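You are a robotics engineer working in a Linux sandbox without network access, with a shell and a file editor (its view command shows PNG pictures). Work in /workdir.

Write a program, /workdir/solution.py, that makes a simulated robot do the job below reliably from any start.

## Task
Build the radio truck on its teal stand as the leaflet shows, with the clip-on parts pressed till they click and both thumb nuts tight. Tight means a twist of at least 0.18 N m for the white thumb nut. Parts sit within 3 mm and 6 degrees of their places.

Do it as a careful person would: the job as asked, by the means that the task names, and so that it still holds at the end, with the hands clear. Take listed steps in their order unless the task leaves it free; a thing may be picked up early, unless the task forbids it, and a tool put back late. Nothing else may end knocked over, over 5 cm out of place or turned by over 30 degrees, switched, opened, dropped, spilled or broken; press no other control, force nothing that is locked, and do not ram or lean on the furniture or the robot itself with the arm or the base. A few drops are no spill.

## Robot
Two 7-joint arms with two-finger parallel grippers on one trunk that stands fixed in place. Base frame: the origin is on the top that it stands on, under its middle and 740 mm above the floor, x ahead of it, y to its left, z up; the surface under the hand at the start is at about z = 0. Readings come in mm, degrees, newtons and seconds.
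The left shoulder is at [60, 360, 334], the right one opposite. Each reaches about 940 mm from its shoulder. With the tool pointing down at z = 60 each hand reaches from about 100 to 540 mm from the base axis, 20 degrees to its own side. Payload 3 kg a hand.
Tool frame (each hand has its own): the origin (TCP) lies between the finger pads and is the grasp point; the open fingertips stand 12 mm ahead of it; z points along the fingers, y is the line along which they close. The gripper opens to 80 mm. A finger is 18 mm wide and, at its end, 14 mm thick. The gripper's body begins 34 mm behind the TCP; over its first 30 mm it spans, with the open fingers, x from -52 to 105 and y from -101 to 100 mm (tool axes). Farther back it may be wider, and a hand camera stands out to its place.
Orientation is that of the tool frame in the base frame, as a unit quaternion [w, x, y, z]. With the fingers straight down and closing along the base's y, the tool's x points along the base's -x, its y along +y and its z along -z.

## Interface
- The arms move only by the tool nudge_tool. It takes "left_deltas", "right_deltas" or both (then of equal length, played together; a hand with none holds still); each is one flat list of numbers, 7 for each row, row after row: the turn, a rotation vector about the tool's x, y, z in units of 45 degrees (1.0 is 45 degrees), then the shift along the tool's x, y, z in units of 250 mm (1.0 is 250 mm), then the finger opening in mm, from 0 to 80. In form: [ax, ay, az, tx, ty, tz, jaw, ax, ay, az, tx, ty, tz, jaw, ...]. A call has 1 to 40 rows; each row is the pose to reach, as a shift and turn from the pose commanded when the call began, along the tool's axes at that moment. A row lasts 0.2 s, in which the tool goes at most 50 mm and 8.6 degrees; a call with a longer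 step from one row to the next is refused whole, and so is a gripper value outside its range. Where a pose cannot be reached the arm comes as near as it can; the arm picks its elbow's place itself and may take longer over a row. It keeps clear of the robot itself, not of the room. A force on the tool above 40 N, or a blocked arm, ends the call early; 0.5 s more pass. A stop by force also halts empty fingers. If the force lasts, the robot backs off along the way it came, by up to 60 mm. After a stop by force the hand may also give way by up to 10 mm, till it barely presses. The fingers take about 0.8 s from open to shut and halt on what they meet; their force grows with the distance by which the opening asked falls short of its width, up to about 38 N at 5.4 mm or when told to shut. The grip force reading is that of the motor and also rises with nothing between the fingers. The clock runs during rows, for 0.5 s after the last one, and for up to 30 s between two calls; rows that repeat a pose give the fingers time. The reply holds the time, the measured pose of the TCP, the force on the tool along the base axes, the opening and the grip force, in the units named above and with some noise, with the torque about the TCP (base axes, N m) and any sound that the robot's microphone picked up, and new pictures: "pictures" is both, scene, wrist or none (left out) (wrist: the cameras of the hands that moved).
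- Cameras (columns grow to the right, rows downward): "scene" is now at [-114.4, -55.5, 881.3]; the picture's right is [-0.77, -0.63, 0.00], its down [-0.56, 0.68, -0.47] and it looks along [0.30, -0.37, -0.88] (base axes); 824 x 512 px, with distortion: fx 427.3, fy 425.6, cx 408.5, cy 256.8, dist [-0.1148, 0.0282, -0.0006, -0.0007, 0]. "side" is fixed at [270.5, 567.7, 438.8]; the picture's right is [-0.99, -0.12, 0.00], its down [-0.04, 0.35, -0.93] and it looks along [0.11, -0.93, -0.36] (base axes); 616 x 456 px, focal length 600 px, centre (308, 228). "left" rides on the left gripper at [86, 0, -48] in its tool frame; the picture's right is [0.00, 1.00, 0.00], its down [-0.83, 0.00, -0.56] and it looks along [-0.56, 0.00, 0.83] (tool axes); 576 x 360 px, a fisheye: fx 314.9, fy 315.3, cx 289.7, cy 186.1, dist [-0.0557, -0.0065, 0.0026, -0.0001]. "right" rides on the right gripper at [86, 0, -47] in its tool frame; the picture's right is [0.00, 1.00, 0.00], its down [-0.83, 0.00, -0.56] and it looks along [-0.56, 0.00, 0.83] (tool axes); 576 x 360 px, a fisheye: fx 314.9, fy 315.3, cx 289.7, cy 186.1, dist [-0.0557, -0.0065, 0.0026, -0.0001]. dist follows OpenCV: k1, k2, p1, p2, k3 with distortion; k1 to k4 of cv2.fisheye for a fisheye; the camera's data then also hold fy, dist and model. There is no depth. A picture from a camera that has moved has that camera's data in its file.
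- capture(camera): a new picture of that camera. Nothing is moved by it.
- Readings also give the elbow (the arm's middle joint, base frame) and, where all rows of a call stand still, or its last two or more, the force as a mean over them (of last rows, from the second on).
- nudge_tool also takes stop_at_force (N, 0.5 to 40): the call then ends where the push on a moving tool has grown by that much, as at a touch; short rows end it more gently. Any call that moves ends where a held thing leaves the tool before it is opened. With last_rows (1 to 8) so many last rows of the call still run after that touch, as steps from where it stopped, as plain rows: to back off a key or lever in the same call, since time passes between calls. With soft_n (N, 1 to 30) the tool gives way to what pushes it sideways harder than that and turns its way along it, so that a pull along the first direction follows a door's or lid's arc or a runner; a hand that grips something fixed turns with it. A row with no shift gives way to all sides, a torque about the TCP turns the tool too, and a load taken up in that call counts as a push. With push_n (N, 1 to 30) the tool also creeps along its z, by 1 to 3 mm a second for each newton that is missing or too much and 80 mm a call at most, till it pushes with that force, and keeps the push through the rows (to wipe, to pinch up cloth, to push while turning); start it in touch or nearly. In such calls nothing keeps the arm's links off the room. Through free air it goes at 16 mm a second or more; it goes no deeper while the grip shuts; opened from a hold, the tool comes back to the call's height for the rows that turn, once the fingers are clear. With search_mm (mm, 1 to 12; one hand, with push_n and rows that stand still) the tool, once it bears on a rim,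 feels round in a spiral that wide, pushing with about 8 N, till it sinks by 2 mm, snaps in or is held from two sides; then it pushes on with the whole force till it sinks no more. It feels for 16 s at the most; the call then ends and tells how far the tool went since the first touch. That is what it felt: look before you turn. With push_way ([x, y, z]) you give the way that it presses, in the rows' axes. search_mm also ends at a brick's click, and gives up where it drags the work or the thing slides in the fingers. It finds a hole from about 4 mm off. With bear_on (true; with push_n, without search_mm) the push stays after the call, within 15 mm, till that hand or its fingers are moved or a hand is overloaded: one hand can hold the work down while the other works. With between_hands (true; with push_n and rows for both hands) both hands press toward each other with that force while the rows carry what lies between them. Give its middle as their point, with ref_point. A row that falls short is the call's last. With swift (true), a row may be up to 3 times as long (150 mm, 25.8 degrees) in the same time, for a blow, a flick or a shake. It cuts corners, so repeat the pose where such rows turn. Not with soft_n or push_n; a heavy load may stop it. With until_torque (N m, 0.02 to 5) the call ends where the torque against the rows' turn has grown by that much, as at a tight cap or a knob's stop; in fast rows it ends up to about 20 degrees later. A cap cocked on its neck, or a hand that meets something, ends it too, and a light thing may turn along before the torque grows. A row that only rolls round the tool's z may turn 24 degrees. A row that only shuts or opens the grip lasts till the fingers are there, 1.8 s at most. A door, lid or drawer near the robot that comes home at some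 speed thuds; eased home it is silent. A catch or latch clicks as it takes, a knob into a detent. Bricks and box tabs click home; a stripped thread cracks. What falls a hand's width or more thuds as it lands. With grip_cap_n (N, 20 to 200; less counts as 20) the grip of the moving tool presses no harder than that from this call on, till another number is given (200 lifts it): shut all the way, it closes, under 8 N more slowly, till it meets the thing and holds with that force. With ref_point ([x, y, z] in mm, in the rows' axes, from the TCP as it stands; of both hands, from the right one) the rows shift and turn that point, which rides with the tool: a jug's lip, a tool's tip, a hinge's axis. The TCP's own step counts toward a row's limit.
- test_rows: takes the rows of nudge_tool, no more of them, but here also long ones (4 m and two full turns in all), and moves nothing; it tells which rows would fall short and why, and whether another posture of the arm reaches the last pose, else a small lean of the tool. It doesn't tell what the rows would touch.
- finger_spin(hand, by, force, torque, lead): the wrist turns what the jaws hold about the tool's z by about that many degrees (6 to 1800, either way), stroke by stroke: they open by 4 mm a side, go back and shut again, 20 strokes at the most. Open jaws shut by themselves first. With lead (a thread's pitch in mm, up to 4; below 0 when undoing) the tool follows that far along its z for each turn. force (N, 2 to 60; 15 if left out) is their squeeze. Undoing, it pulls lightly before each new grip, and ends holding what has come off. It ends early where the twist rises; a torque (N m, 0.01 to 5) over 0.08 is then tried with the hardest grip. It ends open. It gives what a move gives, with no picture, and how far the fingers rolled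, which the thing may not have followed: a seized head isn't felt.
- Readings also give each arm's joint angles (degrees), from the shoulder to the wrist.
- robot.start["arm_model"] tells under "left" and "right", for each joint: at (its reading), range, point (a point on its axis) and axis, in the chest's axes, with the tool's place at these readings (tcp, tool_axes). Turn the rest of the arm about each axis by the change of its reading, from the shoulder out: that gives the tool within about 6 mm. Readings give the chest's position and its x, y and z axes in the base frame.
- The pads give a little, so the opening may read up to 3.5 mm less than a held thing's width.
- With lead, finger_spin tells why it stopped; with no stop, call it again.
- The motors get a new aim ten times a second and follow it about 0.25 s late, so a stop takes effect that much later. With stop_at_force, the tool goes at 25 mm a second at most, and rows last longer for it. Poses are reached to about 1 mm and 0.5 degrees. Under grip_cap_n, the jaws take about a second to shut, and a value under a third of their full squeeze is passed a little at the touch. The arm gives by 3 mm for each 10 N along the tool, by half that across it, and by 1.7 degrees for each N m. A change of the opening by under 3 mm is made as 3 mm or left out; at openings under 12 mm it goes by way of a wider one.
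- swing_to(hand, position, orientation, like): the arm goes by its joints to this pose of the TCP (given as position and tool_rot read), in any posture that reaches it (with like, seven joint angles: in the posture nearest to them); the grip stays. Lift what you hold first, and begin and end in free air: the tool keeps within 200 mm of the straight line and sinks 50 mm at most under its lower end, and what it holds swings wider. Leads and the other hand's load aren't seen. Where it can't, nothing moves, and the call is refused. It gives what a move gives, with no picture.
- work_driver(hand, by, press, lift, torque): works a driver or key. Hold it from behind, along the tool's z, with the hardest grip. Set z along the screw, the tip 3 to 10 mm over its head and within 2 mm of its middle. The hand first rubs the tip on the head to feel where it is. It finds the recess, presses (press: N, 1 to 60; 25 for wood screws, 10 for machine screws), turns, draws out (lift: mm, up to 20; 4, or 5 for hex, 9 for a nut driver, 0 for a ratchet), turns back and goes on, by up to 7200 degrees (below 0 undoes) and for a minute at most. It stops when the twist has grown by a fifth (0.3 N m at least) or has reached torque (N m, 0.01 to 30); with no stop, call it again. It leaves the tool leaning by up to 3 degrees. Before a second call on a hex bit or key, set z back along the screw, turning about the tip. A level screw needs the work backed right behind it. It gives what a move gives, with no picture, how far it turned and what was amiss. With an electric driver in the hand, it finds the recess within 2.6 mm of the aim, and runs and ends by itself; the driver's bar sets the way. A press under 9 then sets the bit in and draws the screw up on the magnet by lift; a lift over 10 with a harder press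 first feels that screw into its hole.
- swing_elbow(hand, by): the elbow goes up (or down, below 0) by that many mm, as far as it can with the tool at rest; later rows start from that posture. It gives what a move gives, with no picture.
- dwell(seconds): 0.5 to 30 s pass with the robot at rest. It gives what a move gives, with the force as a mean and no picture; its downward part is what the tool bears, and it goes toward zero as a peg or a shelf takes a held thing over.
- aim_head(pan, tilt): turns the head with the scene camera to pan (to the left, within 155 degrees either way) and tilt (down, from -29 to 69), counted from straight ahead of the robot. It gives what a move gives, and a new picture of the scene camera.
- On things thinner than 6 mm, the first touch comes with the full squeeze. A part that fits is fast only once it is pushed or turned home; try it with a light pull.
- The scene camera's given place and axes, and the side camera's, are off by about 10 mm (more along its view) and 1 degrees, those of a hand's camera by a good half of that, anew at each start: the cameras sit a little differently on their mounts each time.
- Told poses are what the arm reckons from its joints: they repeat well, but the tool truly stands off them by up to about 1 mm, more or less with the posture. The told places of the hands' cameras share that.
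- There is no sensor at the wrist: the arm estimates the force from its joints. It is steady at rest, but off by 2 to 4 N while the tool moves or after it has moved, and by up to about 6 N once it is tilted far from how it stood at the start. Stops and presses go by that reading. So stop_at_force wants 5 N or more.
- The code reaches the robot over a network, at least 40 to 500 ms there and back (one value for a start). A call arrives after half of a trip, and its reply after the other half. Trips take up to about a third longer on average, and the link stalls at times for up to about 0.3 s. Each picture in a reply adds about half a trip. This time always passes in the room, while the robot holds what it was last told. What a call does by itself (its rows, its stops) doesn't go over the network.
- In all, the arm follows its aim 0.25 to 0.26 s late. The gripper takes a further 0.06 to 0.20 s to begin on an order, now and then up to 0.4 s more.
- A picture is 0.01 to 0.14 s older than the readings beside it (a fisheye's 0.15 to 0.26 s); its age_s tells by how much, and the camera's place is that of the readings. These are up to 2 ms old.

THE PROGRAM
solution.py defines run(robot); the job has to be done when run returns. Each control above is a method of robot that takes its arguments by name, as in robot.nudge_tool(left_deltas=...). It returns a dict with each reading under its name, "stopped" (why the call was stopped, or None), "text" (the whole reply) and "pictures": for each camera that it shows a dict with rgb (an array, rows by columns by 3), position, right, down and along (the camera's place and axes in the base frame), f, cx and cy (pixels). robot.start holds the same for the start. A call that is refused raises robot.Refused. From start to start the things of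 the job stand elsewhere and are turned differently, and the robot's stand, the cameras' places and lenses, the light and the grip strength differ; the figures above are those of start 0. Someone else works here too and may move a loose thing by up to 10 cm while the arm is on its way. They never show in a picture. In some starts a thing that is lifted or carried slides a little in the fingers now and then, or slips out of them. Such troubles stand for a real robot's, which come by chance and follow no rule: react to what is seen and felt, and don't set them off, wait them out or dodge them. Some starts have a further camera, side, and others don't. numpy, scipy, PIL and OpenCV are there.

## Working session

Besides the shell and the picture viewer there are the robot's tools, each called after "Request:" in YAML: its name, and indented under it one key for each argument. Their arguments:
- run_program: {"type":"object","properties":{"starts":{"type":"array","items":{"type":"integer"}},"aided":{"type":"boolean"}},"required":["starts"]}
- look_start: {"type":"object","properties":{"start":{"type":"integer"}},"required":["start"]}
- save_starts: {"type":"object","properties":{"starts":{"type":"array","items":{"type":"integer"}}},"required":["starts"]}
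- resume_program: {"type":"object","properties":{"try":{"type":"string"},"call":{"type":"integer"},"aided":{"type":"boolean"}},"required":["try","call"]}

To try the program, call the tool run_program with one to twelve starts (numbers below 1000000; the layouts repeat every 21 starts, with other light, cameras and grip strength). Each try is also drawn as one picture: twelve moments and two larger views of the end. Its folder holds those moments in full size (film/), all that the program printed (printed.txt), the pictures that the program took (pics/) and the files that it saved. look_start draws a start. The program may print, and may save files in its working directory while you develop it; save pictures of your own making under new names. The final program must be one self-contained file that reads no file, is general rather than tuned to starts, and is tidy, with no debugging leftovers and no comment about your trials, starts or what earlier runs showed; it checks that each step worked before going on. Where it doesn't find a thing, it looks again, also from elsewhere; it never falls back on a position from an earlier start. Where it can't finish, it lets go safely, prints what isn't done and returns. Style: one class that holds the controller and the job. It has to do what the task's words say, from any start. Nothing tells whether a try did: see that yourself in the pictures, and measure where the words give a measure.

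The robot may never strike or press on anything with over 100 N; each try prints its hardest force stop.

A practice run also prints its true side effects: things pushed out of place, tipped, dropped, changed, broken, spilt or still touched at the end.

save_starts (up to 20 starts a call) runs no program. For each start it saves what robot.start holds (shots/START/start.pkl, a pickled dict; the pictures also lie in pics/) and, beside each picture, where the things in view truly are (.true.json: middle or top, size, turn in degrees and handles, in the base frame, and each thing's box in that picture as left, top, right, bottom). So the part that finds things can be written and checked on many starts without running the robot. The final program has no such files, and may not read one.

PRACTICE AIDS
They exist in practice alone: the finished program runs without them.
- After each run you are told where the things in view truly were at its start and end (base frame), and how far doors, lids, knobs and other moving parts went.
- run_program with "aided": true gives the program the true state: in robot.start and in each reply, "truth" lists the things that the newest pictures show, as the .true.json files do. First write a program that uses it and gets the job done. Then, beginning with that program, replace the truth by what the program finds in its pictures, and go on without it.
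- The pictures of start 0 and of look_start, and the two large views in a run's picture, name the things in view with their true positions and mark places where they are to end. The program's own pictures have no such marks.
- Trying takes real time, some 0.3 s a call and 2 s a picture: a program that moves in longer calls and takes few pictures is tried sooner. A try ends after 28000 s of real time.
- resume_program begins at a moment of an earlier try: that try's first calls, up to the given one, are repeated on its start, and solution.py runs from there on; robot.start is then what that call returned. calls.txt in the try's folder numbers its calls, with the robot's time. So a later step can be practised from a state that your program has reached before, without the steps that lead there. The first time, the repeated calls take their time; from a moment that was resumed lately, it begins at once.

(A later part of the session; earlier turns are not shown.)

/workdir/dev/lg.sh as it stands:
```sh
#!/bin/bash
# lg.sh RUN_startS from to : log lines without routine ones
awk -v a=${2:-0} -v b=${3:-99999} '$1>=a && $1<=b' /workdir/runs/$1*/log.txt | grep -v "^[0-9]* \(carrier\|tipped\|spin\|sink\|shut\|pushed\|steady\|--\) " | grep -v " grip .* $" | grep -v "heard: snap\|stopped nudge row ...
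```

```bash
cd /workdir; cat src/70_handle.py; cat src/75_seat.py
```

```text
    # ------------------------------------------------------------ taking and leaving parts

    def still_fits(self, part, plan, goal):
        """Whether the planned way down still serves if it leads to this goal."""
        change = max(np.divide(apart(plan.pick.goal, goal), (4, 12)))
        relief = make_relief(self.things(part), self.fixtures, goal[None, :2, 3], plan.pick.slant)
        return change < 1 or (change < 3 and np.isfinite(room_costs(relief, goal, plan.width, [(plan.gap, 1, 0)])[0]))

    def take(self, part, plan):
        """Looks at the part again, grips it as planned and lifts it. Tells whether it hangs in the hand."""
        arm, opening = plan.arm, plan.width + 2 * plan.gap
        part.frame = plan.start
        if not self.hover(arm, plan.pick):
            return False
        arm.jaw = opening
        for height, options in ((40, {}), (0, {"stop_at_force": 12})):
            view = self.look(arm)
            framed = in_picture(view, project(view, apply(part.frame, part.shape.middle[None])), 30).all()
            if (framed or not height) and not self.check_place(part, [view]):
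                return False
            goal = part.frame @ plan.hold
            if not self.still_fits(part, plan, goal):
                self.note("replan", apart(plan.pick.goal, goal))
                return False
            if not self.glide(arm, shift(*height * arm.slant, height) @ goal, rest=2, **options):
                return self.shun(arm, plan.pick)
        width = self.set_jaw(arm, 0)
        miss = untwist(inv(goal) @ self.tool(arm))
        self.note("shut", width, plan.width, self.state[arm.name + "_grasp_force"], miss)
        if not -2 < plan.width - width < (24 if part.kind in AXLES else 4):
            self.set_jaw(arm, opening)
            part.views = []
            if width < 2:
                part.state = "lost"
                self.phantoms.append((part.kind, part.frame))
            else:
                self.check_place(part, self.look_closely(part))
            return self.shun(arm, plan.pick)
        part.grip, part.width = plan.hold @ twist(miss * [1, 0, 1, 0, 1, 0]), plan.width
        part.state, part.home, part.squeezed, arm.load = "held", False, width, part
        part.gripped = self.look(arm)
        part.marks = imprint(part.gripped, part.shape, arm.aim @ inv(part.grip), self.truck())
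        plan.pick.goal = self.draw_out(arm) @ goal
        plan.start = plan.pick.goal @ inv(plan.hold)
        self.retreat(arm)
        return True

    def draw_out(self, arm):
        """If the part just gripped lies on the table under the truck, draws it out by the shortest way. Gives that shift."""
        part, spot = arm.load, arm.aim[None, :2, 3]
        points = apply(inv(part.grip), thinned_points(part.shape.skin, 4))
        steps = np.array([shift(x, y, 2) for x in range(-72, 73, 6) for y in range(-72, 73, 6)])
        if apply(arm.aim, points)[:, 2].min() < 10:
            spots, finger = np.vstack([spot - part.shape.radius, spot + part.shape.radius]), FINGER + [0, part.width / 2, 0]
            under = headroom(make_relief(self.truck(), self.easel, spots), steps @ arm.aim, points, 3) < -1
            if under[len(steps) // 2]:
                points = np.vstack([points, finger, finger * [1, -1, 1]])
                hemmed = headroom(make_relief(self.things(), self.fixtures, spots), steps @ arm.aim, points, 3) < -1
                step = steps[np.argmin(norm(steps[:, :2, 3], axis=1) + 200 * under + 30 * hemmed)]
                self.note("draw out", step[:2, 3])
                self.glide(arm, shift(z=2) @ arm.aim)
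                self.glide(arm, shift(*step[:2, 3]) @ arm.aim, pace=8, stop_at_force=12)
        return shift(*arm.aim[:2, 3] - spot[0])

    def let_go(self, arm, slack, state, frame):
        part, arm.load = arm.load, None
        part.frame, part.state, part.views = frame, state, []
        for opening in np.r_[np.arange(self.state[arm.name + "_gripper_width"] + 6, part.width + 1, 4), part.width + 2 * slack]:
            self.set_jaw(arm, opening)
        if state == "fitted":
            self.step_clear(arm, part)
        self.retreat(arm)

    def step_clear(self, arm, part):
        """Slides the open fingers along the part just let go and opens them further, if that takes them away from
        what else is near; even a light rub would lift the truck with them."""
        lengths, widths, here = np.array([[0], [2], [-2], [4], [-4]]), arm.jaw + np.array([0, 6]), part.frame @ part.grip
        steps = np.array([[shift(*length * unit(np.cross(here[:3, 1], [0, 0, 1])))] * 2 for length in lengths])
        costs = abs(lengths) / 6 + [0, -0.2 if arm.jaw < min(part.width + 6, 74) else np.inf]
        for things, margins in ((self.things(part), (4, 3, 2, 1, 0)), (self.things(), (0,))):
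            relief = make_relief(things, self.fixtures, here[None, :2, 3])
            costs = costs + room_costs(relief, steps @ here, widths, [(0, margin, -margin) for margin in margins])[0]
        step, wider = np.unravel_index(costs.argmin(), costs.shape)
        self.note("clear", lengths[step, 0], wider, costs.ravel())
        if step:
            self.glide(arm, steps[step, 0] @ arm.aim, pace=2)
        if wider:
            self.set_jaw(arm, widths[1])

    def set_down(self, arm, goal):
        """Lowers the held part till it bears on the table, at the goal at the latest. Tells whether the arm reaches so far."""
        self.glide(arm, shift(*25 * arm.slant, 25) @ goal, stop_at_force=20)
        self.glide(arm, shift(z=-0.5) @ goal, rest=2, stop_at_force=9)
        return bool(self.state["stopped"]) or self.tool(arm)[2, 3] < goal[2, 3] + 6

    def put_back(self, plan):
        """Returns the held part to where it was taken from or, if no way leads there, puts it down."""
        arm = plan.arm
        self.note("put back")
        if any(self.hover(arm, plan.pick) for _ in range(3)):
            return self.let_go(arm, plan.gap, "loose" if self.set_down(arm, plan.pick.goal) else "lost", plan.start)
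        return self.put_down(arm)

    def put_down(self, arm):
        """Leaves the held part on whatever lies under the hand."""
        frame, arm.top = arm.aim @ inv(arm.load.grip), arm.aim[2, 3]
        self.glide(arm, shift(z=-apply(frame, arm.load.shape.corners)[:, 2].min()) @ arm.aim, pace=10, stop_at_force=8)
        self.let_go(arm, 4, "lost", arm.aim @ inv(arm.load.grip))

    def carry(self, plan, strictly=False):
        """Brings the held part over its planned place and gives a picture from there.

        Puts it back if that fails, if it has slid far or, strictly, if it has moved in a way that can't be followed."""
        arm, part, grip = plan.arm, plan.arm.load, plan.arm.load.grip
        if self.hover(arm, plan.place):
            view = self.check_grip(arm)
            distance, angle = apart(part.grip, plan.hold)
            sagged = strictly and np.allclose(grip, part.grip) and sameness(part.gripped, view, part.shape, grip) < 0.18
            self.note("same", part.kind, sameness(part.gripped, view, part.shape, grip), "SAGGED" * bool(sagged))
            if distance < 8 and angle < 12 and not sagged and (part.kind in AXLES or abs(view.opening - part.squeezed) < 2.5):
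                return view
        self.shun(arm, plan.pick)
        return self.put_back(plan)

    def drag(self, part, plan):
        """Pinches the part or rests on it, and draws it along the table. It may turn or lag, so it then counts as lost."""
        arm = plan.arm
        if self.hover(arm, plan) and self.check_place(part, [self.look(arm)]) and self.reach_down(plan, plan.goal):
            self.sink(arm, shift(z=0 if plan.pinches else -4) @ plan.goal)
            start = shift(*give(arm.aim, 0 if plan.pinches else 5)) @ arm.aim
            arm.jaw = 0 if plan.pinches else arm.jaw
            self.glide(arm, start, rest=1)
            self.note("drag", part.kind, plan.step[:2, 3], self.force(arm))
            self.glide(arm, plan.step @ start, pace=5, stop_at_force=20)
            self.note("dragged", arm.aim[:3, 3] - start[:3, 3], self.force(arm))
            part.frame, part.state = shift(*(arm.aim - start)[:2, 3]) @ part.frame, "lost"
            if plan.pinches:
                self.set_jaw(arm, plan.opening)
        self.retreat(arm)

    def move(self, part, plan):
        """Sets the part down elsewhere. One that was turned over may have toppled, so it then counts as lost."""
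        if not (self.take(part, plan) and self.carry(plan)):
            return
        if self.set_down(plan.arm, plan.target @ part.grip):
            turned = plan.rest[2, :3] @ plan.start[2, :3] < 0.9
            self.let_go(plan.arm, plan.slack, "lost" if turned else "loose", plan.rest)
        else:
            self.shun(plan.arm, plan.place)
            self.put_back(plan)

    # ------------------------------------------------------------ pressing

    def plan_touch(self, arm, place, frames, neighbour=PARK, shunned=None):
        """How the arm best brings its shut fingers down to one of the tool frames, given in the place's frame; or None.

        If a point is shunned, the hand leaves room round it for the other one."""
        frames = place @ frames
        relief = make_relief(self.things(), self.fixtures, frames[:, :2, 3])
        costs = room_costs(relief, shift(z=3) @ frames, 0, TOUCHING)[0]
        if shunned is not None:
            points = PALM @ frames[:, :3, :3].transpose(0, 2, 1) + frames[:, None, :3, 3]
            wrists = frames[:, :3, 3] - 207 * frames[:, :3, 2]
            costs += (np.maximum(0, 90 - norm(points[..., :2] - shunned[:2], axis=2).min(1))
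                      + np.maximum(0, 175 - norm(wrists[:, :2] - shunned[:2], axis=1)) / 3) / 30
        plan = self.approach(arm, frames, costs, neighbour=neighbour)
        if plan:
            plan.arm, plan.frame, plan.opening = arm, inv(place) @ plan.goal, 0
        return plan

    def far_post(self, part):
        return -90 * np.sign(part.seat[0, 3]), 0, 65.2

    def plan_steadying(self, part, arm, posture):
        """How the other hand holds the far end of the chassis down while the arm stands in this posture."""
        return self.plan_touch(self.other(arm), part.carrier.frame, touch_frames(self.far_post(part), 3), posture)

    def reach_down(self, plan, goal):
        """Brings the hovering hand's fingertips just over the spot that they are to press."""
        self.set_jaw(plan.arm, plan.opening)
        return (self.glide(plan.arm, shift(z=12) @ goal) and self.glide(plan.arm, shift(z=2) @ goal, rest=2, stop_at_force=12)
                or self.shun(plan.arm, plan))

    def steady(self, part, arm):
        """Rests the other hand on the far post if pressing the part would tip the chassis.

        Gives the (arm, frame) pairs that are to push along with the arm, or None if the other hand can't get there."""
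        if part.kind not in OUTBOARD:
            return []
        plan = self.plan_steadying(part, arm, self.joints(arm))
        self.note("steady", plan and plan.cost)
        goal = plan and shift(*plan.arm.offset) @ plan.goal
        return [(plan.arm, goal)] if plan and self.hover_beside(plan.arm, plan) and self.reach_down(plan, goal) else None

    def push(self, hands, level):
        """Pushes each (arm, frame) down in stages till a click, and eases off. Tells whether the first sank to the level.

        It pushes no harder on a part that stays above the level, or that gives way."""
        clicks = self.clicks()
        for first, last, rows in ((2, 8, 3), (10, 17, 4), (19, 23, 3), (25, 29, 3)):
            forces = np.r_[np.linspace(first, last, rows), last, last]
            reply = self.play([(arm, [shift(*give(goal, force)) @ goal for force in forces]) for arm, goal in hands], stop_at_force=32)
            self.note("pushed", *[x for arm, goal in hands for x in (self.tool(arm)[:3, 3] - goal[:3, 3], self.force(arm)[2])])
            height, borne = self.tool(hands[0][0])[2, 3], max(self.state[arm.name + "_contact_force"][2] for arm, _ in hands)
            firm = hands[0][1][2, 3] - height < 2.2 + last / 12
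            if reply["stopped"] or self.clicks() > clicks or borne > 27 or not firm or (height > level and last > 8):
                break
        self.play([(arm, list(between(arm.aim, shift(z=0.5) @ goal, (0.3, 0.6, 1, 1)))) for arm, goal in hands])
        return firm and height < level

    def peck(self, arm, goal, helpers):
        """Lifts the held part off the studs and winds it lightly down toward the goal. Gives how far above that it bears."""
        shares = np.r_[np.arange(1, 15) / 14, 1, 1]
        heights = np.r_[7, 7, 7, 7, 4.7 - 4.5 * shares]
        circles = np.r_[np.zeros(4), 0.8 * (1 - shares ** 2) * np.exp(16j * shares)]
        frames = [shift(step.real, step.imag, height) @ goal for step, height in zip(circles, heights)]
        frames[:2] = [shift(z=goal[2, 3] + 7 - arm.aim[2, 3]) @ arm.aim] * 2
        along = [(helper, [shift(z=0.35 * (min(height, 5) - 3)) @ rest for height in heights]) for helper, rest in helpers]
        self.play([(arm, frames)] + along, stop_at_force=22)
        return self.tool(arm)[2, 3] - goal[2, 3]

    def feel_for_studs(self, arm, seat, helpers, top):
        """Pecks round the seat with the held part till it sinks well below the top height at which it has borne.

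        Gives the tool's frame there, and whether it sank."""
        part, clicks, deepest = arm.load, self.clicks(), (np.inf, None)
        goals = [shift(*place) @ seat @ turn("z", angle) @ part.grip for place in peck_places() for angle in TWISTS.get(part.kind, (0,))]
        while goals:
            goal = goals.pop(0)
            height = self.peck(arm, goal, helpers)
            top, deepest = max(top, height), min(deepest, (height, goal), key=lambda pair: pair[0])
            if height < top - 1.4 or self.clicks() > clicks:
                break
            if deepest[0] < top - 1.4:
                goals, deepest = [deepest[1]] + goals, (np.inf, None)
        self.note("pecks", "at", untwist(inv(seat) @ self.tool(arm) @ inv(part.grip))[[0, 1, 5]])
        return shift(*self.tool(arm)[:3, 3] - goal[:3, 3]) @ goal, height < top - 1.4

    def clip(self, part, arm, seat, again):
        """Sets the held part on its studs and presses it on. Tells whether it may be let go; None if it can't be pressed at all.

        The first time, the expected height of the studs is trusted; again, only what is felt."""
        clicks, helpers, sunk = self.clicks(), self.steady(part, arm), None
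        if helpers is not None or part.kind not in TOPPLING:
            rest, sunk = self.feel_for_studs(arm, seat, helpers or [], -np.inf if again else STUD)
            if helpers is not None and self.clicks() == clicks:
                sunk = self.push([(arm, rest)] + helpers, np.inf if sunk else (seat @ part.grip)[2, 3] + 1.6)
        self.park(self.other(arm))
        return self.clicks() > clicks or (sunk and part.kind not in TOPPLING and (again or part.kind not in UNSTEADY))

    def plan_thumbing(self, part):
        plans = []
        for arm in self.arms:
            post = apply(part.carrier.frame, self.far_post(part)) if part.kind in OUTBOARD else None
            plan = self.plan_touch(arm, part.frame, touch_frames(*PRESSES[part.kind]), shunned=post)
            if plan and post is not None:
                helper = self.plan_steadying(part, arm, plan.posture)
                plan.cost += helper.cost if helper else np.inf
            plans += [plan] if plan and np.isfinite(plan.cost) else []
        return min(plans, key=lambda plan: plan.cost, default=None)

    def thumb(self, part):
        """Presses a part that rests on its seat home with the fingertips; if it does not click, it is to be taken off again."""
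        plan, clicks = self.plan_thumbing(part), self.clicks()
        if plan and self.hover(plan.arm, plan):
            self.note("thumb", part.kind, plan.arm.name, plan.cost, untwist(plan.frame @ inv(DOWN)))
            seat = self.sight(part, plan.arm, [self.look(plan.arm)])
            if seat is None:
                return
            goal = seat @ plan.frame
            helpers = self.steady(part, plan.arm) if self.reach_down(plan, goal) else None
            if helpers is not None:
                self.push([(plan.arm, goal)] + helpers, goal[2, 3] + 2.5)
            self.park(self.other(plan.arm))
            self.retreat(plan.arm)
        part.home = self.clicks() > clicks
        if not part.home:
            part.state = "loose"

    # ------------------------------------------------------------ seating parts

    def preview(self, part, plan):
        """Pictures of the seat taken with the empty hand from where it will bring the part, which would hide it."""
        arm, views = plan.arm, []
        if part.kind in HIDING and self.hover(arm, plan.place):
            arm.jaw = plan.width + 2 * plan.slack
            for height in (60, 30, 15):
                self.glide(arm, shift(z=height + ENTRIES.get(part.kind, 4)) @ plan.place.goal)
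                views.append(self.look(arm))
        return views

    def align(self, arm, heights, views):
        """Brings the held part down over its seat in stages, looking at both. Gives the seat as it was seen, or None."""
        part = arm.load
        for stage, height in enumerate(heights):
            views += [self.check_grip(arm)] if stage else []
            seat, options = self.sight(part, arm, views), {"stop_at_force": 10} if height < 20 else {}
            if seat is None or not self.glide(arm, shift(z=height) @ seat @ part.grip, rest=2, **options):
                return None
        return seat

    def sink(self, arm, goal, force=6):
        """Lets the held part gently down to the goal. Gives how far from that it came to rest."""
        self.glide(arm, goal, pace=3, rest=2, stop_at_force=force)
        self.note("sink", self.tool(arm)[:3, 3] - goal[:3, 3], self.force(arm))
        return self.tool(arm)[:3, 3] - goal[:3, 3]

    def lower(self, arm, seat, height):
        """Lets the held part down to this height over its seat, circling where it catches. Tells whether it got there."""
        part, held = arm.load, seat @ arm.load.grip
        for entry, radii in [(ENTRIES[part.kind], (1.5, 2.8, 0))] + [(LEDGE, (1, 1.7, 0))] * (part.kind == "body"):
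            level = max(height, entry - 5)
            for radius in radii:
                x, y, caught = self.sink(arm, shift(z=level) @ held)
                held = shift(*0.7 * np.clip((x, y), -2, 2)) @ held
                if caught < (2.6 if level < 3 and part.kind != "battery" else 1.5) and not (level > 3 and self.tipped(part, seat, self.look(arm))):
                    break
                if not radius:
                    return False
                rim = shift(z=max(entry, level + caught) - 1.3)
                self.play([(arm, [rim @ step @ held for step in spiral(radius)])], stop_at_force=15)
        return level == height or any(self.sink(arm, shift(z=height) @ held, force)[2] < most for force, most in ((6, 1.5), (9, 3.5)))

    def tighten(self, arm, part, seat):
        """Spins the nut, which is between the fingers on its thread, down till it is tight."""
        arm.load, part.frame, part.state, turns = None, self.seat_frame(part), "fitted", 0
        rise = arm.aim[2, 3] - (seat @ part.grip)[2, 3]
        for torque in (0.25, 0.25, 0.25, 0.25, 0.2):
            if turns or norm(part.grip[:2, 3]) > 1.5:
                self.set_jaw(arm, max(arm.jaw, part.width + 8))
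                centre = apply(seat, [0, 0, part.grip[2, 3] + max(0, rise - turns * PITCH)])
                self.glide(arm, shift(*centre - arm.aim[:3, 3]) @ arm.aim, rest=2)
            reply = self.call("finger_spin", hand=arm.name, by=720, force=20, torque=torque, lead=PITCH)
            arm.aim, arm.jaw = self.tool(arm), self.state[arm.name + "_gripper_width"]
            turns += reply.get("fingers rolled", 0) / 360
            self.note("spin", turns, untwist(inv(seat) @ arm.aim)[:3])
            if reply["stopped"]:
                part.home = "twist" in reply["stopped"]
                break
        self.set_jaw(arm, part.width + 14)
        self.retreat(arm)

    def retighten(self, part):
        """Takes hold of a nut that is on its post but not yet tight, and spins it on."""
        plan = self.plan_fitting(part)
        if plan and self.hover(plan.arm, plan.place):
            seat, part.grip = self.sight(part, plan.arm, [self.look(plan.arm)]), inv(part.frame) @ plan.place.goal
            self.set_jaw(plan.arm, plan.width + 14)
            if seat is not None and self.glide(plan.arm, shift(z=1.5) @ seat @ part.grip, rest=2, stop_at_force=10):
                self.tighten(plan.arm, part, seat)
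                self.inspect(part, [self.look(plan.arm)])

    def deliver(self, part, plan, views):
        """Carries the held part to its place, seats it, presses or screws it home if it can, and lets go."""
        arm, entry, clicks = plan.arm, ENTRIES.get(part.kind, 4), self.clicks()
        view = self.carry(plan, part.kind in LONG and part.tries < 6)
        if not view:
            return None
        views.append(view)
        part.grip = part.shape.symmetries[plan.place.index] @ part.grip
        for again in (False, True, True):
            seat = self.align(arm, (entry + 25, entry + 7, entry + 3)[2 * again:], views)
            if seat is None:
                break
            if part.kind in CLIPPED:
                seated = self.clip(part, arm, seat, again)
                if seated is None:
                    break
            else:
                seated = self.lower(arm, seat, THREAD if part.kind == "nut" else 2 if part.kind in AXLES else 0)
            if seated:
                if part.kind == "nut":
                    self.tighten(arm, part, seat)
                else:
                    self.let_go(arm, plan.slack, "fitted", self.seat_frame(part))
                    part.home = self.clicks() > clicks
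                return (part.home and part.kind in CLIPPED) or self.inspect(part, [self.look(arm)])
            self.glide(arm, shift(z=entry + 7) @ seat @ part.grip, pace=6)
            views.append(self.check_grip(arm, knocked=True))
        self.shun(arm, plan.place)
        return self.put_back(plan)
```

```bash
cd /workdir; W=170 dev/lg.sh 076_start132 540 720
```

```text
549 pecks [2.0 0.6 1.7 1.6 1.8 1.5 1.6 1.6 1.3 1.8 1.8 1.9 1.8 1.5 1.3 2.0 1.7 1.9 1.6 1.6 1.7] at [0.1 0.6 -0.0]
586 pecks [0.1 -0.0 0.3 0.3 -0.0 0.3 0.2 -0.2 0.7 0.3 0.4 -0.0 0.2 -0.0 -0.1 0.5 0.4 0.1 -0.0 0.6 -0.3] at [-0.5 0.5 0.0]
596 put back
605 == bull bar right 4.86 [12 0 13 0 64 0] 8.00 4.00 [25 64]
607 place bull bar 0.42 [-0.1 -0.1 38.5 -179.9 0.1 -0.4] 1
629 found bull bar 0.90 [382.3 -485.9 5.5] [0.8 0.0 -0.5]
629 seek bull bar 11 []
629 shift bull bar right 0.75 7.85 [375.90 -15.50]
642 same bull bar 1 
647 shift bull bar right 0.24 7.56 [375.90 -15.50]
651 place bull bar 0.46 [0.5 0.1 0.6 0.3 0.0 -0.2] 2
658 same bull bar 1 
663 shift bull bar right 0.24 7.56 [375.90 -15.50]
665 place bull bar 0.49 [-0.3 -1.4 -0.5 0.1 -0.0 -0.1] 1
692 found bull bar 1.15 [384.2 -1.0 4.6] [0.8 0.0 -0.5]
692 seek bull bar 12 []
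692 shift bull bar right 0.24 7.61 [375.90 -15.50]
699 place bull bar 0.50 [0.2 -0.0 -0.1 0.0 -0.0 0.0] 7
706 same bull bar 1 
711 shift bull bar right 0.24 7.56 [375.90 -15.50]
715 place bull bar 0.45 [0.2 0.4 0.1 -0.5 0.1 0.3] 2
```

```bash
cd /workdir; W=200 dev/lg.sh 076_start132 440 548; echo ....; W=170 dev/lg.sh 076_start132 720 1200 | head -50; cat dev/off.py; cat src/20_parts.py
```

```text
447 clear 0 0 [-3.9 inf -3.5 inf -3.5 inf -3.2 inf -2.2 inf]
450 == bumper left 1.03 [-11 0 14 -13 0 180] 8.00 4.00 [8 7]
463 same bumper 1 
476 pecks [2.8 5.3 2.6] at [0.0 0.2 0.0]
484 clear 0 0 [-3.9 inf -3.6 inf -3.6 inf -3.3 inf -2.4 inf]
486 == bull bar right 2.86 [12 0 13 0 64 0] 8.00 4.00 [25 64]
501 same bull bar 1 
512 pecks [1.69] at [-0.3 0.2 0.2]
....
722 same bull bar 1 
727 shift bull bar right 0.24 7.56 [375.90 -15.50]
731 place bull bar 0.41 [0.6 -0.3 0.8 -0.2 -0.0 0.1] 2
738 same bull bar 1 
743 no plan bull bar [375.9 -15.5 11.1] [0.8 0.0 -0.5]
754 shift bull bar right 0.24 7.56 [375.90 -15.50]
761 place bull bar 0.48 [0.4 -0.1 -0.2 -0.1 -0.0 0.0] 6
768 same bull bar 1 
773 shift bull bar right 0.24 7.56 [375.90 -15.50]
777 place bull bar 0.45 [0.2 -0.1 -0.0 -0.3 -0.0 0.2] 2
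784 same bull bar 1 
789 shift bull bar right 0.24 7.56 [375.90 -15.50]
793 place bull bar 0.46 [0.3 -0.5 0.6 -0.1 0.1 0.1] 2
800 same bull bar 1 
805 shift bull bar right 0.24 7.56 [375.90 -15.50]
809 place bull bar 0.45 [0.2 -0.7 -0.1 -0.3 0.0 0.2] 2
816 same bull bar 1 
821 shift bull bar right 0.24 7.56 [375.90 -15.50]
825 place bull bar 0.45 [0.3 0.2 0.2 0.5 0.1 -0.3] 2
832 same bull bar 1 
837 shift bull bar right 0.24 7.56 [375.90 -15.50]
841 place bull bar 0.47 [0.2 0.0 1.0 0.0 0.1 -0.0] 2
848 same bull bar 1 
853 no plan bull bar [375.9 -15.5 11.1] [0.8 0.0 -0.5]
864 review nut 0.48
864 shift bull bar right 0.24 7.61 [375.90 -15.50]
877 same bull bar 1 
882 shift bull bar right 0.24 7.56 [375.90 -15.50]
886 place bull bar 0.47 [0.4 0.4 0.8 -0.1 0.1 0.0] 2
893 same bull bar 1 
898 shift bull bar right 0.24 7.56 [375.90 -15.50]
902 place bull bar 0.48 [0.1 0.3 -0.0 -0.1 0.1 0.0] 2
909 same bull bar 1 
914 shift bull bar right 0.24 7.56 [375.90 -15.50]
918 place bull bar 0.49 [0.1 0.0 0.1 -0.2 0.1 0.1] 2
925 same bull bar 1 
930 shift bull bar right 0.24 7.56 [375.90 -15.50]
934 place bull bar 0.44 [0.2 0.4 0.0 0.1 0.0 -0.1] 2
941 same bull bar 1 
946 shift bull bar right 0.24 7.56 [375.90 -15.50]
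950 place bull bar 0.50 [0.1 -0.3 -0.0 -0.1 -0.0 0.1] 2
957 same bull bar 1 
962 no plan bull bar [375.9 -15.5 11.1] [0.8 0.0 -0.5]
973 review nut 0.49
973 shift bull bar right 0.24 7.56 [375.90 -15.50]
987 same bull bar 1 
992 shift bull bar right 0.24 7.56 [375.90 -15.50]
996 place bull bar 0.48 [0.2 0.0 0.1 0.5 0.1 -0.3] 2
1003 same bull bar 1 
1008 shift bull bar right 0.24 7.56 [375.90 -15.50]
from wrap import *
from fake import Fake
def offline(run,n,start=None):
    d=glob.glob(f'/workdir/runs/{run}*')[0]; b=Dev(Fake((start if start is not None else int(d.split('start')[-1]))%21)); b.load(run,n); b.loud=True
    for a in b.arms: b.robot.q[a.name]=PARK.copy()
    b.state.update(b.robot.reply()); return b
def why(b,part,targets,around=None,there=None,lean=180,tag=''):
    h=b.holds[part.kind]; starts=part.frame@part.shape.symmetries; picks,places=starts[:,None]@h.frames,targets[:40,None]@h.frames
    ex=np.where(-places[...,2,2]<np.cos(np.radians(lean)),np.inf,0)
    bd=h.costs+least_costs(h,starts,0,75)+least_costs(h,targets,0,min(lean,75)); g=np.flatnonzero(np.isfinite(bd))
    sp=lambda F:np.vstack([F[:,:2,3]-part.shape.radius-30,F[:,:2,3]+part.shape.radius+30])
    A=make_relief(b.things(part) if around is None else around,b.fixtures,sp(starts)); B=make_relief(b.things(part) if there is None else there,b.fixtures,sp(targets))
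    g=np.random.default_rng(0).permutation(g)[:max(60,2400//len(picks))]
    t,_=room_costs(A,picks[:,g],h.widths[g],TAKING); l,_=room_costs(B,places[:,g],h.widths[g],LEAVING); f=np.array([hold_fits(h,i) for i in g])
    ft,fl=np.isfinite(t).any(0)&f,np.isfinite(l).any(0)&f; s=''
    for a in b.arms:
        s+=' %s pick %d place %d'%(a.name,sum(b.approach(a,picks[:,g[i]],t[:,i],(part.shape,inv(h.frames[g[i]])),PARK) is not None for i in np.flatnonzero(ft)[:20]),sum(b.approach(a,places[:,g[i]],l[:,i],(part.shape,inv(h.frames[g[i]])),PARK) is not None for i in np.flatnonzero(fl)[:20]))
    print(tag,part.kind,part.frame[:3,3].round(),'n',len(g),'take',ft.sum(),'leave',fl.sum(),'all',(ft&fl).sum(),s,flush=True)

# ---------------------------------------------------------------- the kit (x to the truck's front, z up)

BOTH = (-1, 1)


def stud(x, y, z):
    return peg(x, y, z, z + 3.6, 2.9, "stud")


def hoop(x, y, z0, z1, radius, colour):
    """Two legs and a top bar with rounded corners."""
    solids = [rod((x, 4 - y, z1), (x, y - 4, z1), radius, colour)]
    for s in BOTH:
        solids += [peg(x, s * y, z0, z1 - 4, radius, colour),
                   rod((x, s * (y + 0.2), z1 - 4.8), (x, s * (y - 4.8), z1 + 0.2), radius, colour)]
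    return solids


def sockets(y):
    return [peg(0, s * y, -0.1, 1, 3.1, "hole") for s in BOTH]


def stand_solids():
    return ([box(-59.7, 59.7, -39.8, 39.8, 0, 5.6, "teal"), box(-41.7, 41.7, -18.8, 18.8, 5.6, 33, "teal"),
             peg(-25, 0, 33, 39.8, 4.9, "metal"), peg(25, 0, 33, 39.8, 2.9, "metal")]
            + [peg(s * 53, t * 33, 5.6, 6.6, 2.7, "metal") for s in BOTH for t in BOTH])


def chassis_solids():
    solids = [box(-117.9, 117.9, -25.9, 25.9, 0, 8, "grey"), peg(-25, 0, -0.1, 8.1, 5.3, "hole"),
              peg(25, 0, -0.1, 8.1, 3.3, "hole")]
    for s in BOTH:
        solids += [peg(s * 90, 0, 8, 64.5, 2.9, "metal"), stud(-57.6, s * 7, 8), stud(37, s * 9, 8),
                   box(-60, 60, s * 23.1, s * 25.9, 8, 12, "grey"), box(-36, 16.5, s * 14.3, s * 17, 8, 13, "grey"),
                   box(s * 23.8 - 9.7, s * 26.3 - 9.7, -17, 17, 8, 13, "grey")]
        for t in BOTH:
            solids += [stud(s * 110, t * 12, 8)]
            solids += [box(s * 72 + u * 3.4, s * 72 + u * 12, t * 23.1, t * 25.9, 8, 27.8, "grey") for u in BOTH]
    return solids


def body_solids():
    solids = [box(-115.6, 113.4, -27.7, 27.7, 5, 13.8, "red"), box(-30.8, 32.8, -23.6, 23.6, 13.8, 15.5, "black"),
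              box(41, 113.4, -27.7, 27.7, 13.8, 31, "red"), peg(-90, 0, 0, 13.9, 3.6, "hole"),
              peg(90, 0, 0, 31.1, 3.6, "hole")]
    for s in BOTH:
        solids += [stud(-48, s * 12, 13.8), stud(-9.6, s * 9, 15.5), stud(53.2, s * 16, 31)]
    return solids


def axle_solids(geared):
    solids = [disc(-27, 27, 0, 3, "metal")] + [disc(14.4, 19.2, 0, 8.5, "orange")] * geared
    for s in BOTH:
        solids += [disc(s * 35, s * 51.2, 0, 27.6, "black"), disc(s * 32.1, s * 35, 0, 23.9, "black", 27.6),
                   disc(s * 51.2, s * 54, 0, 27.6, "black", 23.9), disc(s * 31.8, s * 54.3, 0, 16.9, "yellow"),
                   disc(s * 26.8, s * 32, 0, 3.2, "yellow", 9.2)]
    return solids


SOLIDS = {
    "stand": stand_solids(),
    "chassis": chassis_solids(),
    "motor": [box(-8.8, 8.8, -13, 13, 0, 4.8, "metal"), disc(-7.8, 11.6, 11.2, 8.4, "metal"),
              disc(-12.8, -7.8, 11.2, 8.4, "blue"), disc(12.4, 19.6, 11.2, 5.4, "brass")],
    "battery": [box(-22.6, 22.6, -13.1, 13.1, 0.4, 16.2, "green")],
    "receiver": [box(-10.8, 10.8, -15.8, 15.8, 0, 16, "blue")]
                + [box(-7.2, 7.2, y - 1.1, y + 1.1, 15, 16.2, "hole") for y in (-9, -3, 3, 9)] + sockets(9),
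    "geared axle": axle_solids(True),
    "plain axle": axle_solids(False),
    "bumper": [box(-8, 8, -26, 26, 0, 12, "black"), box(-16.3, -8, -28.8, 28.8, 0, 12.6, "black")]
              + [box(-16.7, -15, s * 15.7, s * 26.3, 2.5, 9, "red") for s in BOTH] + sockets(12),
    "bull bar": [box(-8, 8, -25.9, 25.9, 0, 8, "metal"), box(8, 16.8, -28.6, 28.6, 0, 12.5, "metal")]
                + hoop(12.8, 17.1, 12.5, 35.3, 2.5, "metal") + sockets(12),
    "body": body_solids(),
    "spare wheel": [peg(0, 0, 3, 15, 26.8, "black"), peg(0, 0, 0, 3, 24, "black", 26.8),
                    peg(0, 0, 15, 17.9, 26.8, "black", 24), peg(0, 0, -0.1, 18.1, 16.4, "yellow"),
                    peg(0, 0, -0.2, 18.2, 3.6, "hole")],
    "nut": [peg(0, 0, 0, 13.6, 12.9, "white"), peg(0, 0, -0.1, 13.7, 4.9, "brass"), peg(0, 0, -0.2, 13.8, 3.1, "hole")],
    "roll bar": [box(-8.8, 8.8, -26.8, 26.8, 0, 7.9, "black")] + hoop(0, 22, 7.9, 55, 3.3, "black") + sockets(12),
    "seat": [box(-12.9, 12.9, -16.9, 16.9, 0, 11.6, "yellow"),
             slab([(-12.5, 11.6), (-5, 11.6), (-8.8, 32), (-14.9, 32)], -16.6, 16.6, "yellow")] + sockets(9),
    "exhaust": [peg(0, 0, 0, 26.4, 7, "metal"), peg(0, 0, 26.4, 28.8, 7, "metal", 4.1), peg(0, 0, 28.8, 41.9, 4.1, "metal"),
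                peg(0, 0, -0.1, 1, 3.1, "hole")],
    "aerial": [peg(0, 0, 0, 17.4, 6.9, "orange"), peg(0, 0, 17.4, 82.6, 1.3, "orange"), peg(0, 0, 82.6, 91.2, 2.9, "orange")],
    "cab": [slab([(-34.7, 0), (34.7, 0), (34.7, 22.5), (23.2, 48.3), (-34.7, 48.3)], -26.8, 26.8, "red")]
           + [stud(0, s * 15.8, 48.3) for s in BOTH],
    "beacon": [peg(0, 0, 0, 12, 7.3, "amber"), peg(0, 0, 12, 15.4, 7.3, "amber", 6), peg(0, 0, -0.1, 1, 3.1, "hole")],
}

# Where the polished exhaust mirrors the lights when it lies; its outline is faint, for there it mirrors the table.
GLEAM = [peg(0, 0, 1, 26, 2.3, "white"), peg(0, 0, 29.5, 41, 1.5, "white")]


def spins(axis, count):
    return np.array([turn(axis, 360 * index / count) for index in range(count)])


def flipped(frames, flip):
    return np.concatenate([frames, frames @ flip])


SYMMETRIES = dict.fromkeys(SOLIDS, spins("z", 1))
SYMMETRIES.update(dict.fromkeys(("battery", "receiver", "roll bar"), spins("z", 2)))
SYMMETRIES.update(dict.fromkeys(("exhaust", "aerial", "beacon"), spins("z", 24)))
SYMMETRIES.update({kind: flipped(spins("z", 24), shift(z=height) @ turn("y", 180))
                   for kind, height in (("spare wheel", 17.9), ("nut", 13.6))})
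SYMMETRIES.update({"geared axle": spins("y", 24), "plain axle": flipped(spins("y", 24), turn("z", 180))})


def socket_marks(*ys):
    ring = spins("z", 8)[:, :3, 0]
    return [(ring * 1.2 + [0, y, -0.2], ring * 5.4 + [0, y, -0.2], (0, 0, -0.4)) for y in ys]


def patch(xs, ys, z):
    return np.array([(x, y, z) for x in xs for y in ys], float)


# Parts that look much the same when turned over or round: that turn, and the marks that tell the two ways apart.
# A mark has points on it, points beside it, and their least difference in red over green, blue over green and brightness.
TELLTALES = {
    "battery": (shift(z=16.6) @ turn("x", 180),
                [(patch(range(-14, 15, 2), range(-7, 8), 16.3), patch((-19.5, 19.5), range(-8, 9, 2), 16.3), (0.07, 0, 0))]),
    "receiver": (shift(z=16) @ turn("x", 180),
                 [(patch(range(-5, 6, 2), (-3, 3), 16.3), patch((-5, 0, 5), (-13, 13), 16.3), (0, 0, -0.13))]),
    "bumper": (shift(z=12) @ turn("x", 180), socket_marks(-12, 12)),
    "beacon": (shift(z=15.4) @ turn("x", 180), socket_marks(0)),
    "geared axle": (turn("z", 180), [(*(spins("y", 12)[:, :3, 0] * 8.7 + [0, y, 0] for y in (16.8, 0)), (0.32, 0, 0))]),
}


def hand_solids(opening):
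    """The fingers, the gripper's body and its camera in the tool frame."""
    solids = []
    for s in BOTH:
        y0, y1 = s * opening / 2, s * (opening / 2 + 14)
        knuckle = box(-11, 11, y0 + s * 2, y1 + s * 12, -36, -22, "")[0]
        solids += [box(-9, 9, y0, y1, -6, 12, "finger"), (np.vstack([box(-9, 9, y0, y1, -6, -5, "")[0], knuckle]), "finger")]
    return solids + [slab([(-19, -33), (19, -33), (32, -62), (32, -110), (-32, -110), (-32, -62)], -103, 103, "palm"),
                     box(-53, -28, -16, 16, -83, -41, "palm"), peg(0, 0, -260, -100, 52, "palm"),
                     slab([(71, -64), (92, -44), (113, -65), (92, -85)], -17, 17, "camera"),
                     rod((28, 0, -93), (78, 0, -71), 9, "camera")]


# The edges of a finger's dark pad that the hand's camera sees, in the tool frame with the fingers shut.
PAD_EDGES = np.array([[(8.8, 9.5, -3), (8.8, 9.5, 9)], [(7.3, 9.05, -4.3), (-3, 8.75, -4.4)], [(8.8, 2.3, 10.7), (8.8, 8.3, 10.7)]])


def mount_solids():
    """The fixed parts of the robot: the feet of the arms, and the head's mast with its clamp."""
    solids = [peg(5, 0, 0, 54, 47, ""), peg(5, 0, 54, 86, 43, ""), box(-80, 74, -26, 26, 86, 108, ""),
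              rod((-22, 0, 108), (-170, 0, 860), 38, ""), peg(-140, 0, 820, 980, 90, "")]
    for s in BOTH:
        heel = [(x, s * 360 + t * y, z) for t in BOTH for x, y, top in ((62, 96, 12), (-95, 72, 12), (60, 64, 140), (-95, 52, 80))
                for z in (0, top)]
        solids += [peg(60, s * 360, 0, 155, 68, ""), peg(60, s * 360, 140, 290, 62, ""), (np.array(heel, float), "")]
    return solids


def barred_solids(radius):
    """The space round the arms' feet into which the robot does not let its hands go."""
    rings = [(0, -19), (28, -5), (60, 0), (125, 0), (175, -13), (215, -54)]
    return [(np.vstack([peg(60, s * 360, z, z + 1, radius + less, "")[0] for z, less in rings]), "barred") for s in BOTH]


def backdrop_solids(feet, back):
    """Leaflets that lean back from their feet (x, and the span in y), with their props, and the wall at x = back."""
    return ([slab([(x, 0), (x + 165, 268), (x + 400, 268), (x + 400, 0)], y0, y1, "") for x, y0, y1 in feet]
            + [box(back, back + 900, -2000, 2000, 0, 2000, "")])


# In the leaflet's order: each part, what it goes on, and where on that.
STEPS = (("chassis", "stand", (0, 0, 34)), ("motor", "chassis", (-57.6, 0, 8)), ("battery", "chassis", (-9.7, 0, 8)),
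         ("receiver", "chassis", (37, 0, 8)), ("geared axle", "chassis", (-72, 0, 19)), ("plain axle", "chassis", (72, 0, 19)),
         ("bumper", "chassis", (-110, 0, 8)), ("bull bar", "chassis", (110, 0, 8)), ("body", "chassis", (0, 0, 22.6)),
         ("spare wheel", "body", (-90, 0, 13.8)), ("nut", "chassis", (-90, 0, 54.3)), ("nut", "chassis", (90, 0, 53.6)),
         ("roll bar", "body", (-48, 0, 14.2)), ("seat", "body", (-9.6, 0, 17)), ("exhaust", "body", (53.2, -16, 31.3)),
         ("aerial", "body", (53.2, 16, 31.3)), ("cab", "body", (1, 0, 13.8)), ("beacon", "cab", (0, -15.8, 48.5)),
         ("beacon", "cab", (0, 15.8, 48.5)))
CLIPPED = ("motor", "receiver", "bumper", "bull bar", "roll bar", "seat", "exhaust", "aerial", "cab", "beacon")
# How high a part stands over its seat while it rests on top of the studs.
STUD = 3.7
# The pitch of the posts' thread, and how far above its seat a nut begins on it.
PITCH, THREAD = 1.0, 6.0
# How far above its seat a part first meets what it goes on; studs stand 4 mm high.
ENTRIES = {"chassis": 7, "battery": 6, "geared axle": 12, "plain axle": 12, "body": 37, "spare wheel": 28, "nut": 11}
# How far above its seat the body meets the front post a second time, at the hole in its hood.
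LEDGE = 25.5
# Parts that hide their seat from the hand's camera.
HIDING = ("chassis", "body", "spare wheel", "nut", "cab")
# Parts far out on the chassis, which tips off its stand unless its other end is held down while they are pressed.
OUTBOARD = ("motor", "bumper", "bull bar")
# Parts that might fall off if they were let go before they click.
TOPPLING = ("bull bar", "exhaust", "aerial", "beacon")
# Turns about the upright to try on a part that is held by round legs, between which it can twist unseen.
TWISTS = {"roll bar": (0, 3.2, -3.2)}
```

```bash
cd /workdir; cat dev/lg.sh; ls -d runs/076*; awk '$1>=486 && $1<=630' runs/076_start132*/printed.txt | grep -v '^[0-9]* pecked' | cut -c1-200 | head -90; sed -n 190,200p src/20_parts.py | head -0; grep -n "UNSTEADY\|^LONG\|^PRESSES" src/*.py | cut -c1-180
```

```text
#!/bin/bash
# lg.sh RUN_startS from to : log lines without routine ones
awk -v a=${2:-0} -v b=${3:-99999} '$1>=a && $1<=b' /workdir/runs/$1*/log.txt | grep -v "^[0-9]* \(carrier\|tipped\|spin\|sink\|shut\|pushed\|steady\|--\) " | grep -v " grip .* $" | grep -v "heard: snap\|stopped nudge row .*touch\|stopped finge" | awk '!($2=="place" && $(NF-7)+0>0.5)' | awk '!($2=="inspect" && $(NF-7)+0<2.5 && $(NF-6)+0>0.5)' | cut -c1-${W:-150}
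runs/076_start122
runs/076_start124
runs/076_start127
runs/076_start132
runs/076_start136
runs/076_start139
src/35_detect.py:19:UNSTEADY = ("roll bar", "bull bar", "exhaust")
src/35_detect.py:228:                     if tumbled or each.pose[2, 2] > (-0.5 if kind in UNSTEADY else 0.99)]
src/45_grip.py:39:LONG = AXLES + ("chassis", "body")
src/45_grip.py:41:PRESSES = {
src/60_plan.py:150:        routes = [(now, None)] * (part.kind in UNSTEADY) + [(0, None), (now, None)]
src/75_seat.py:99:        return self.clicks() > clicks or (sunk and part.kind not in TOPPLING and (again or part.kind not in UNSTEADY))
```

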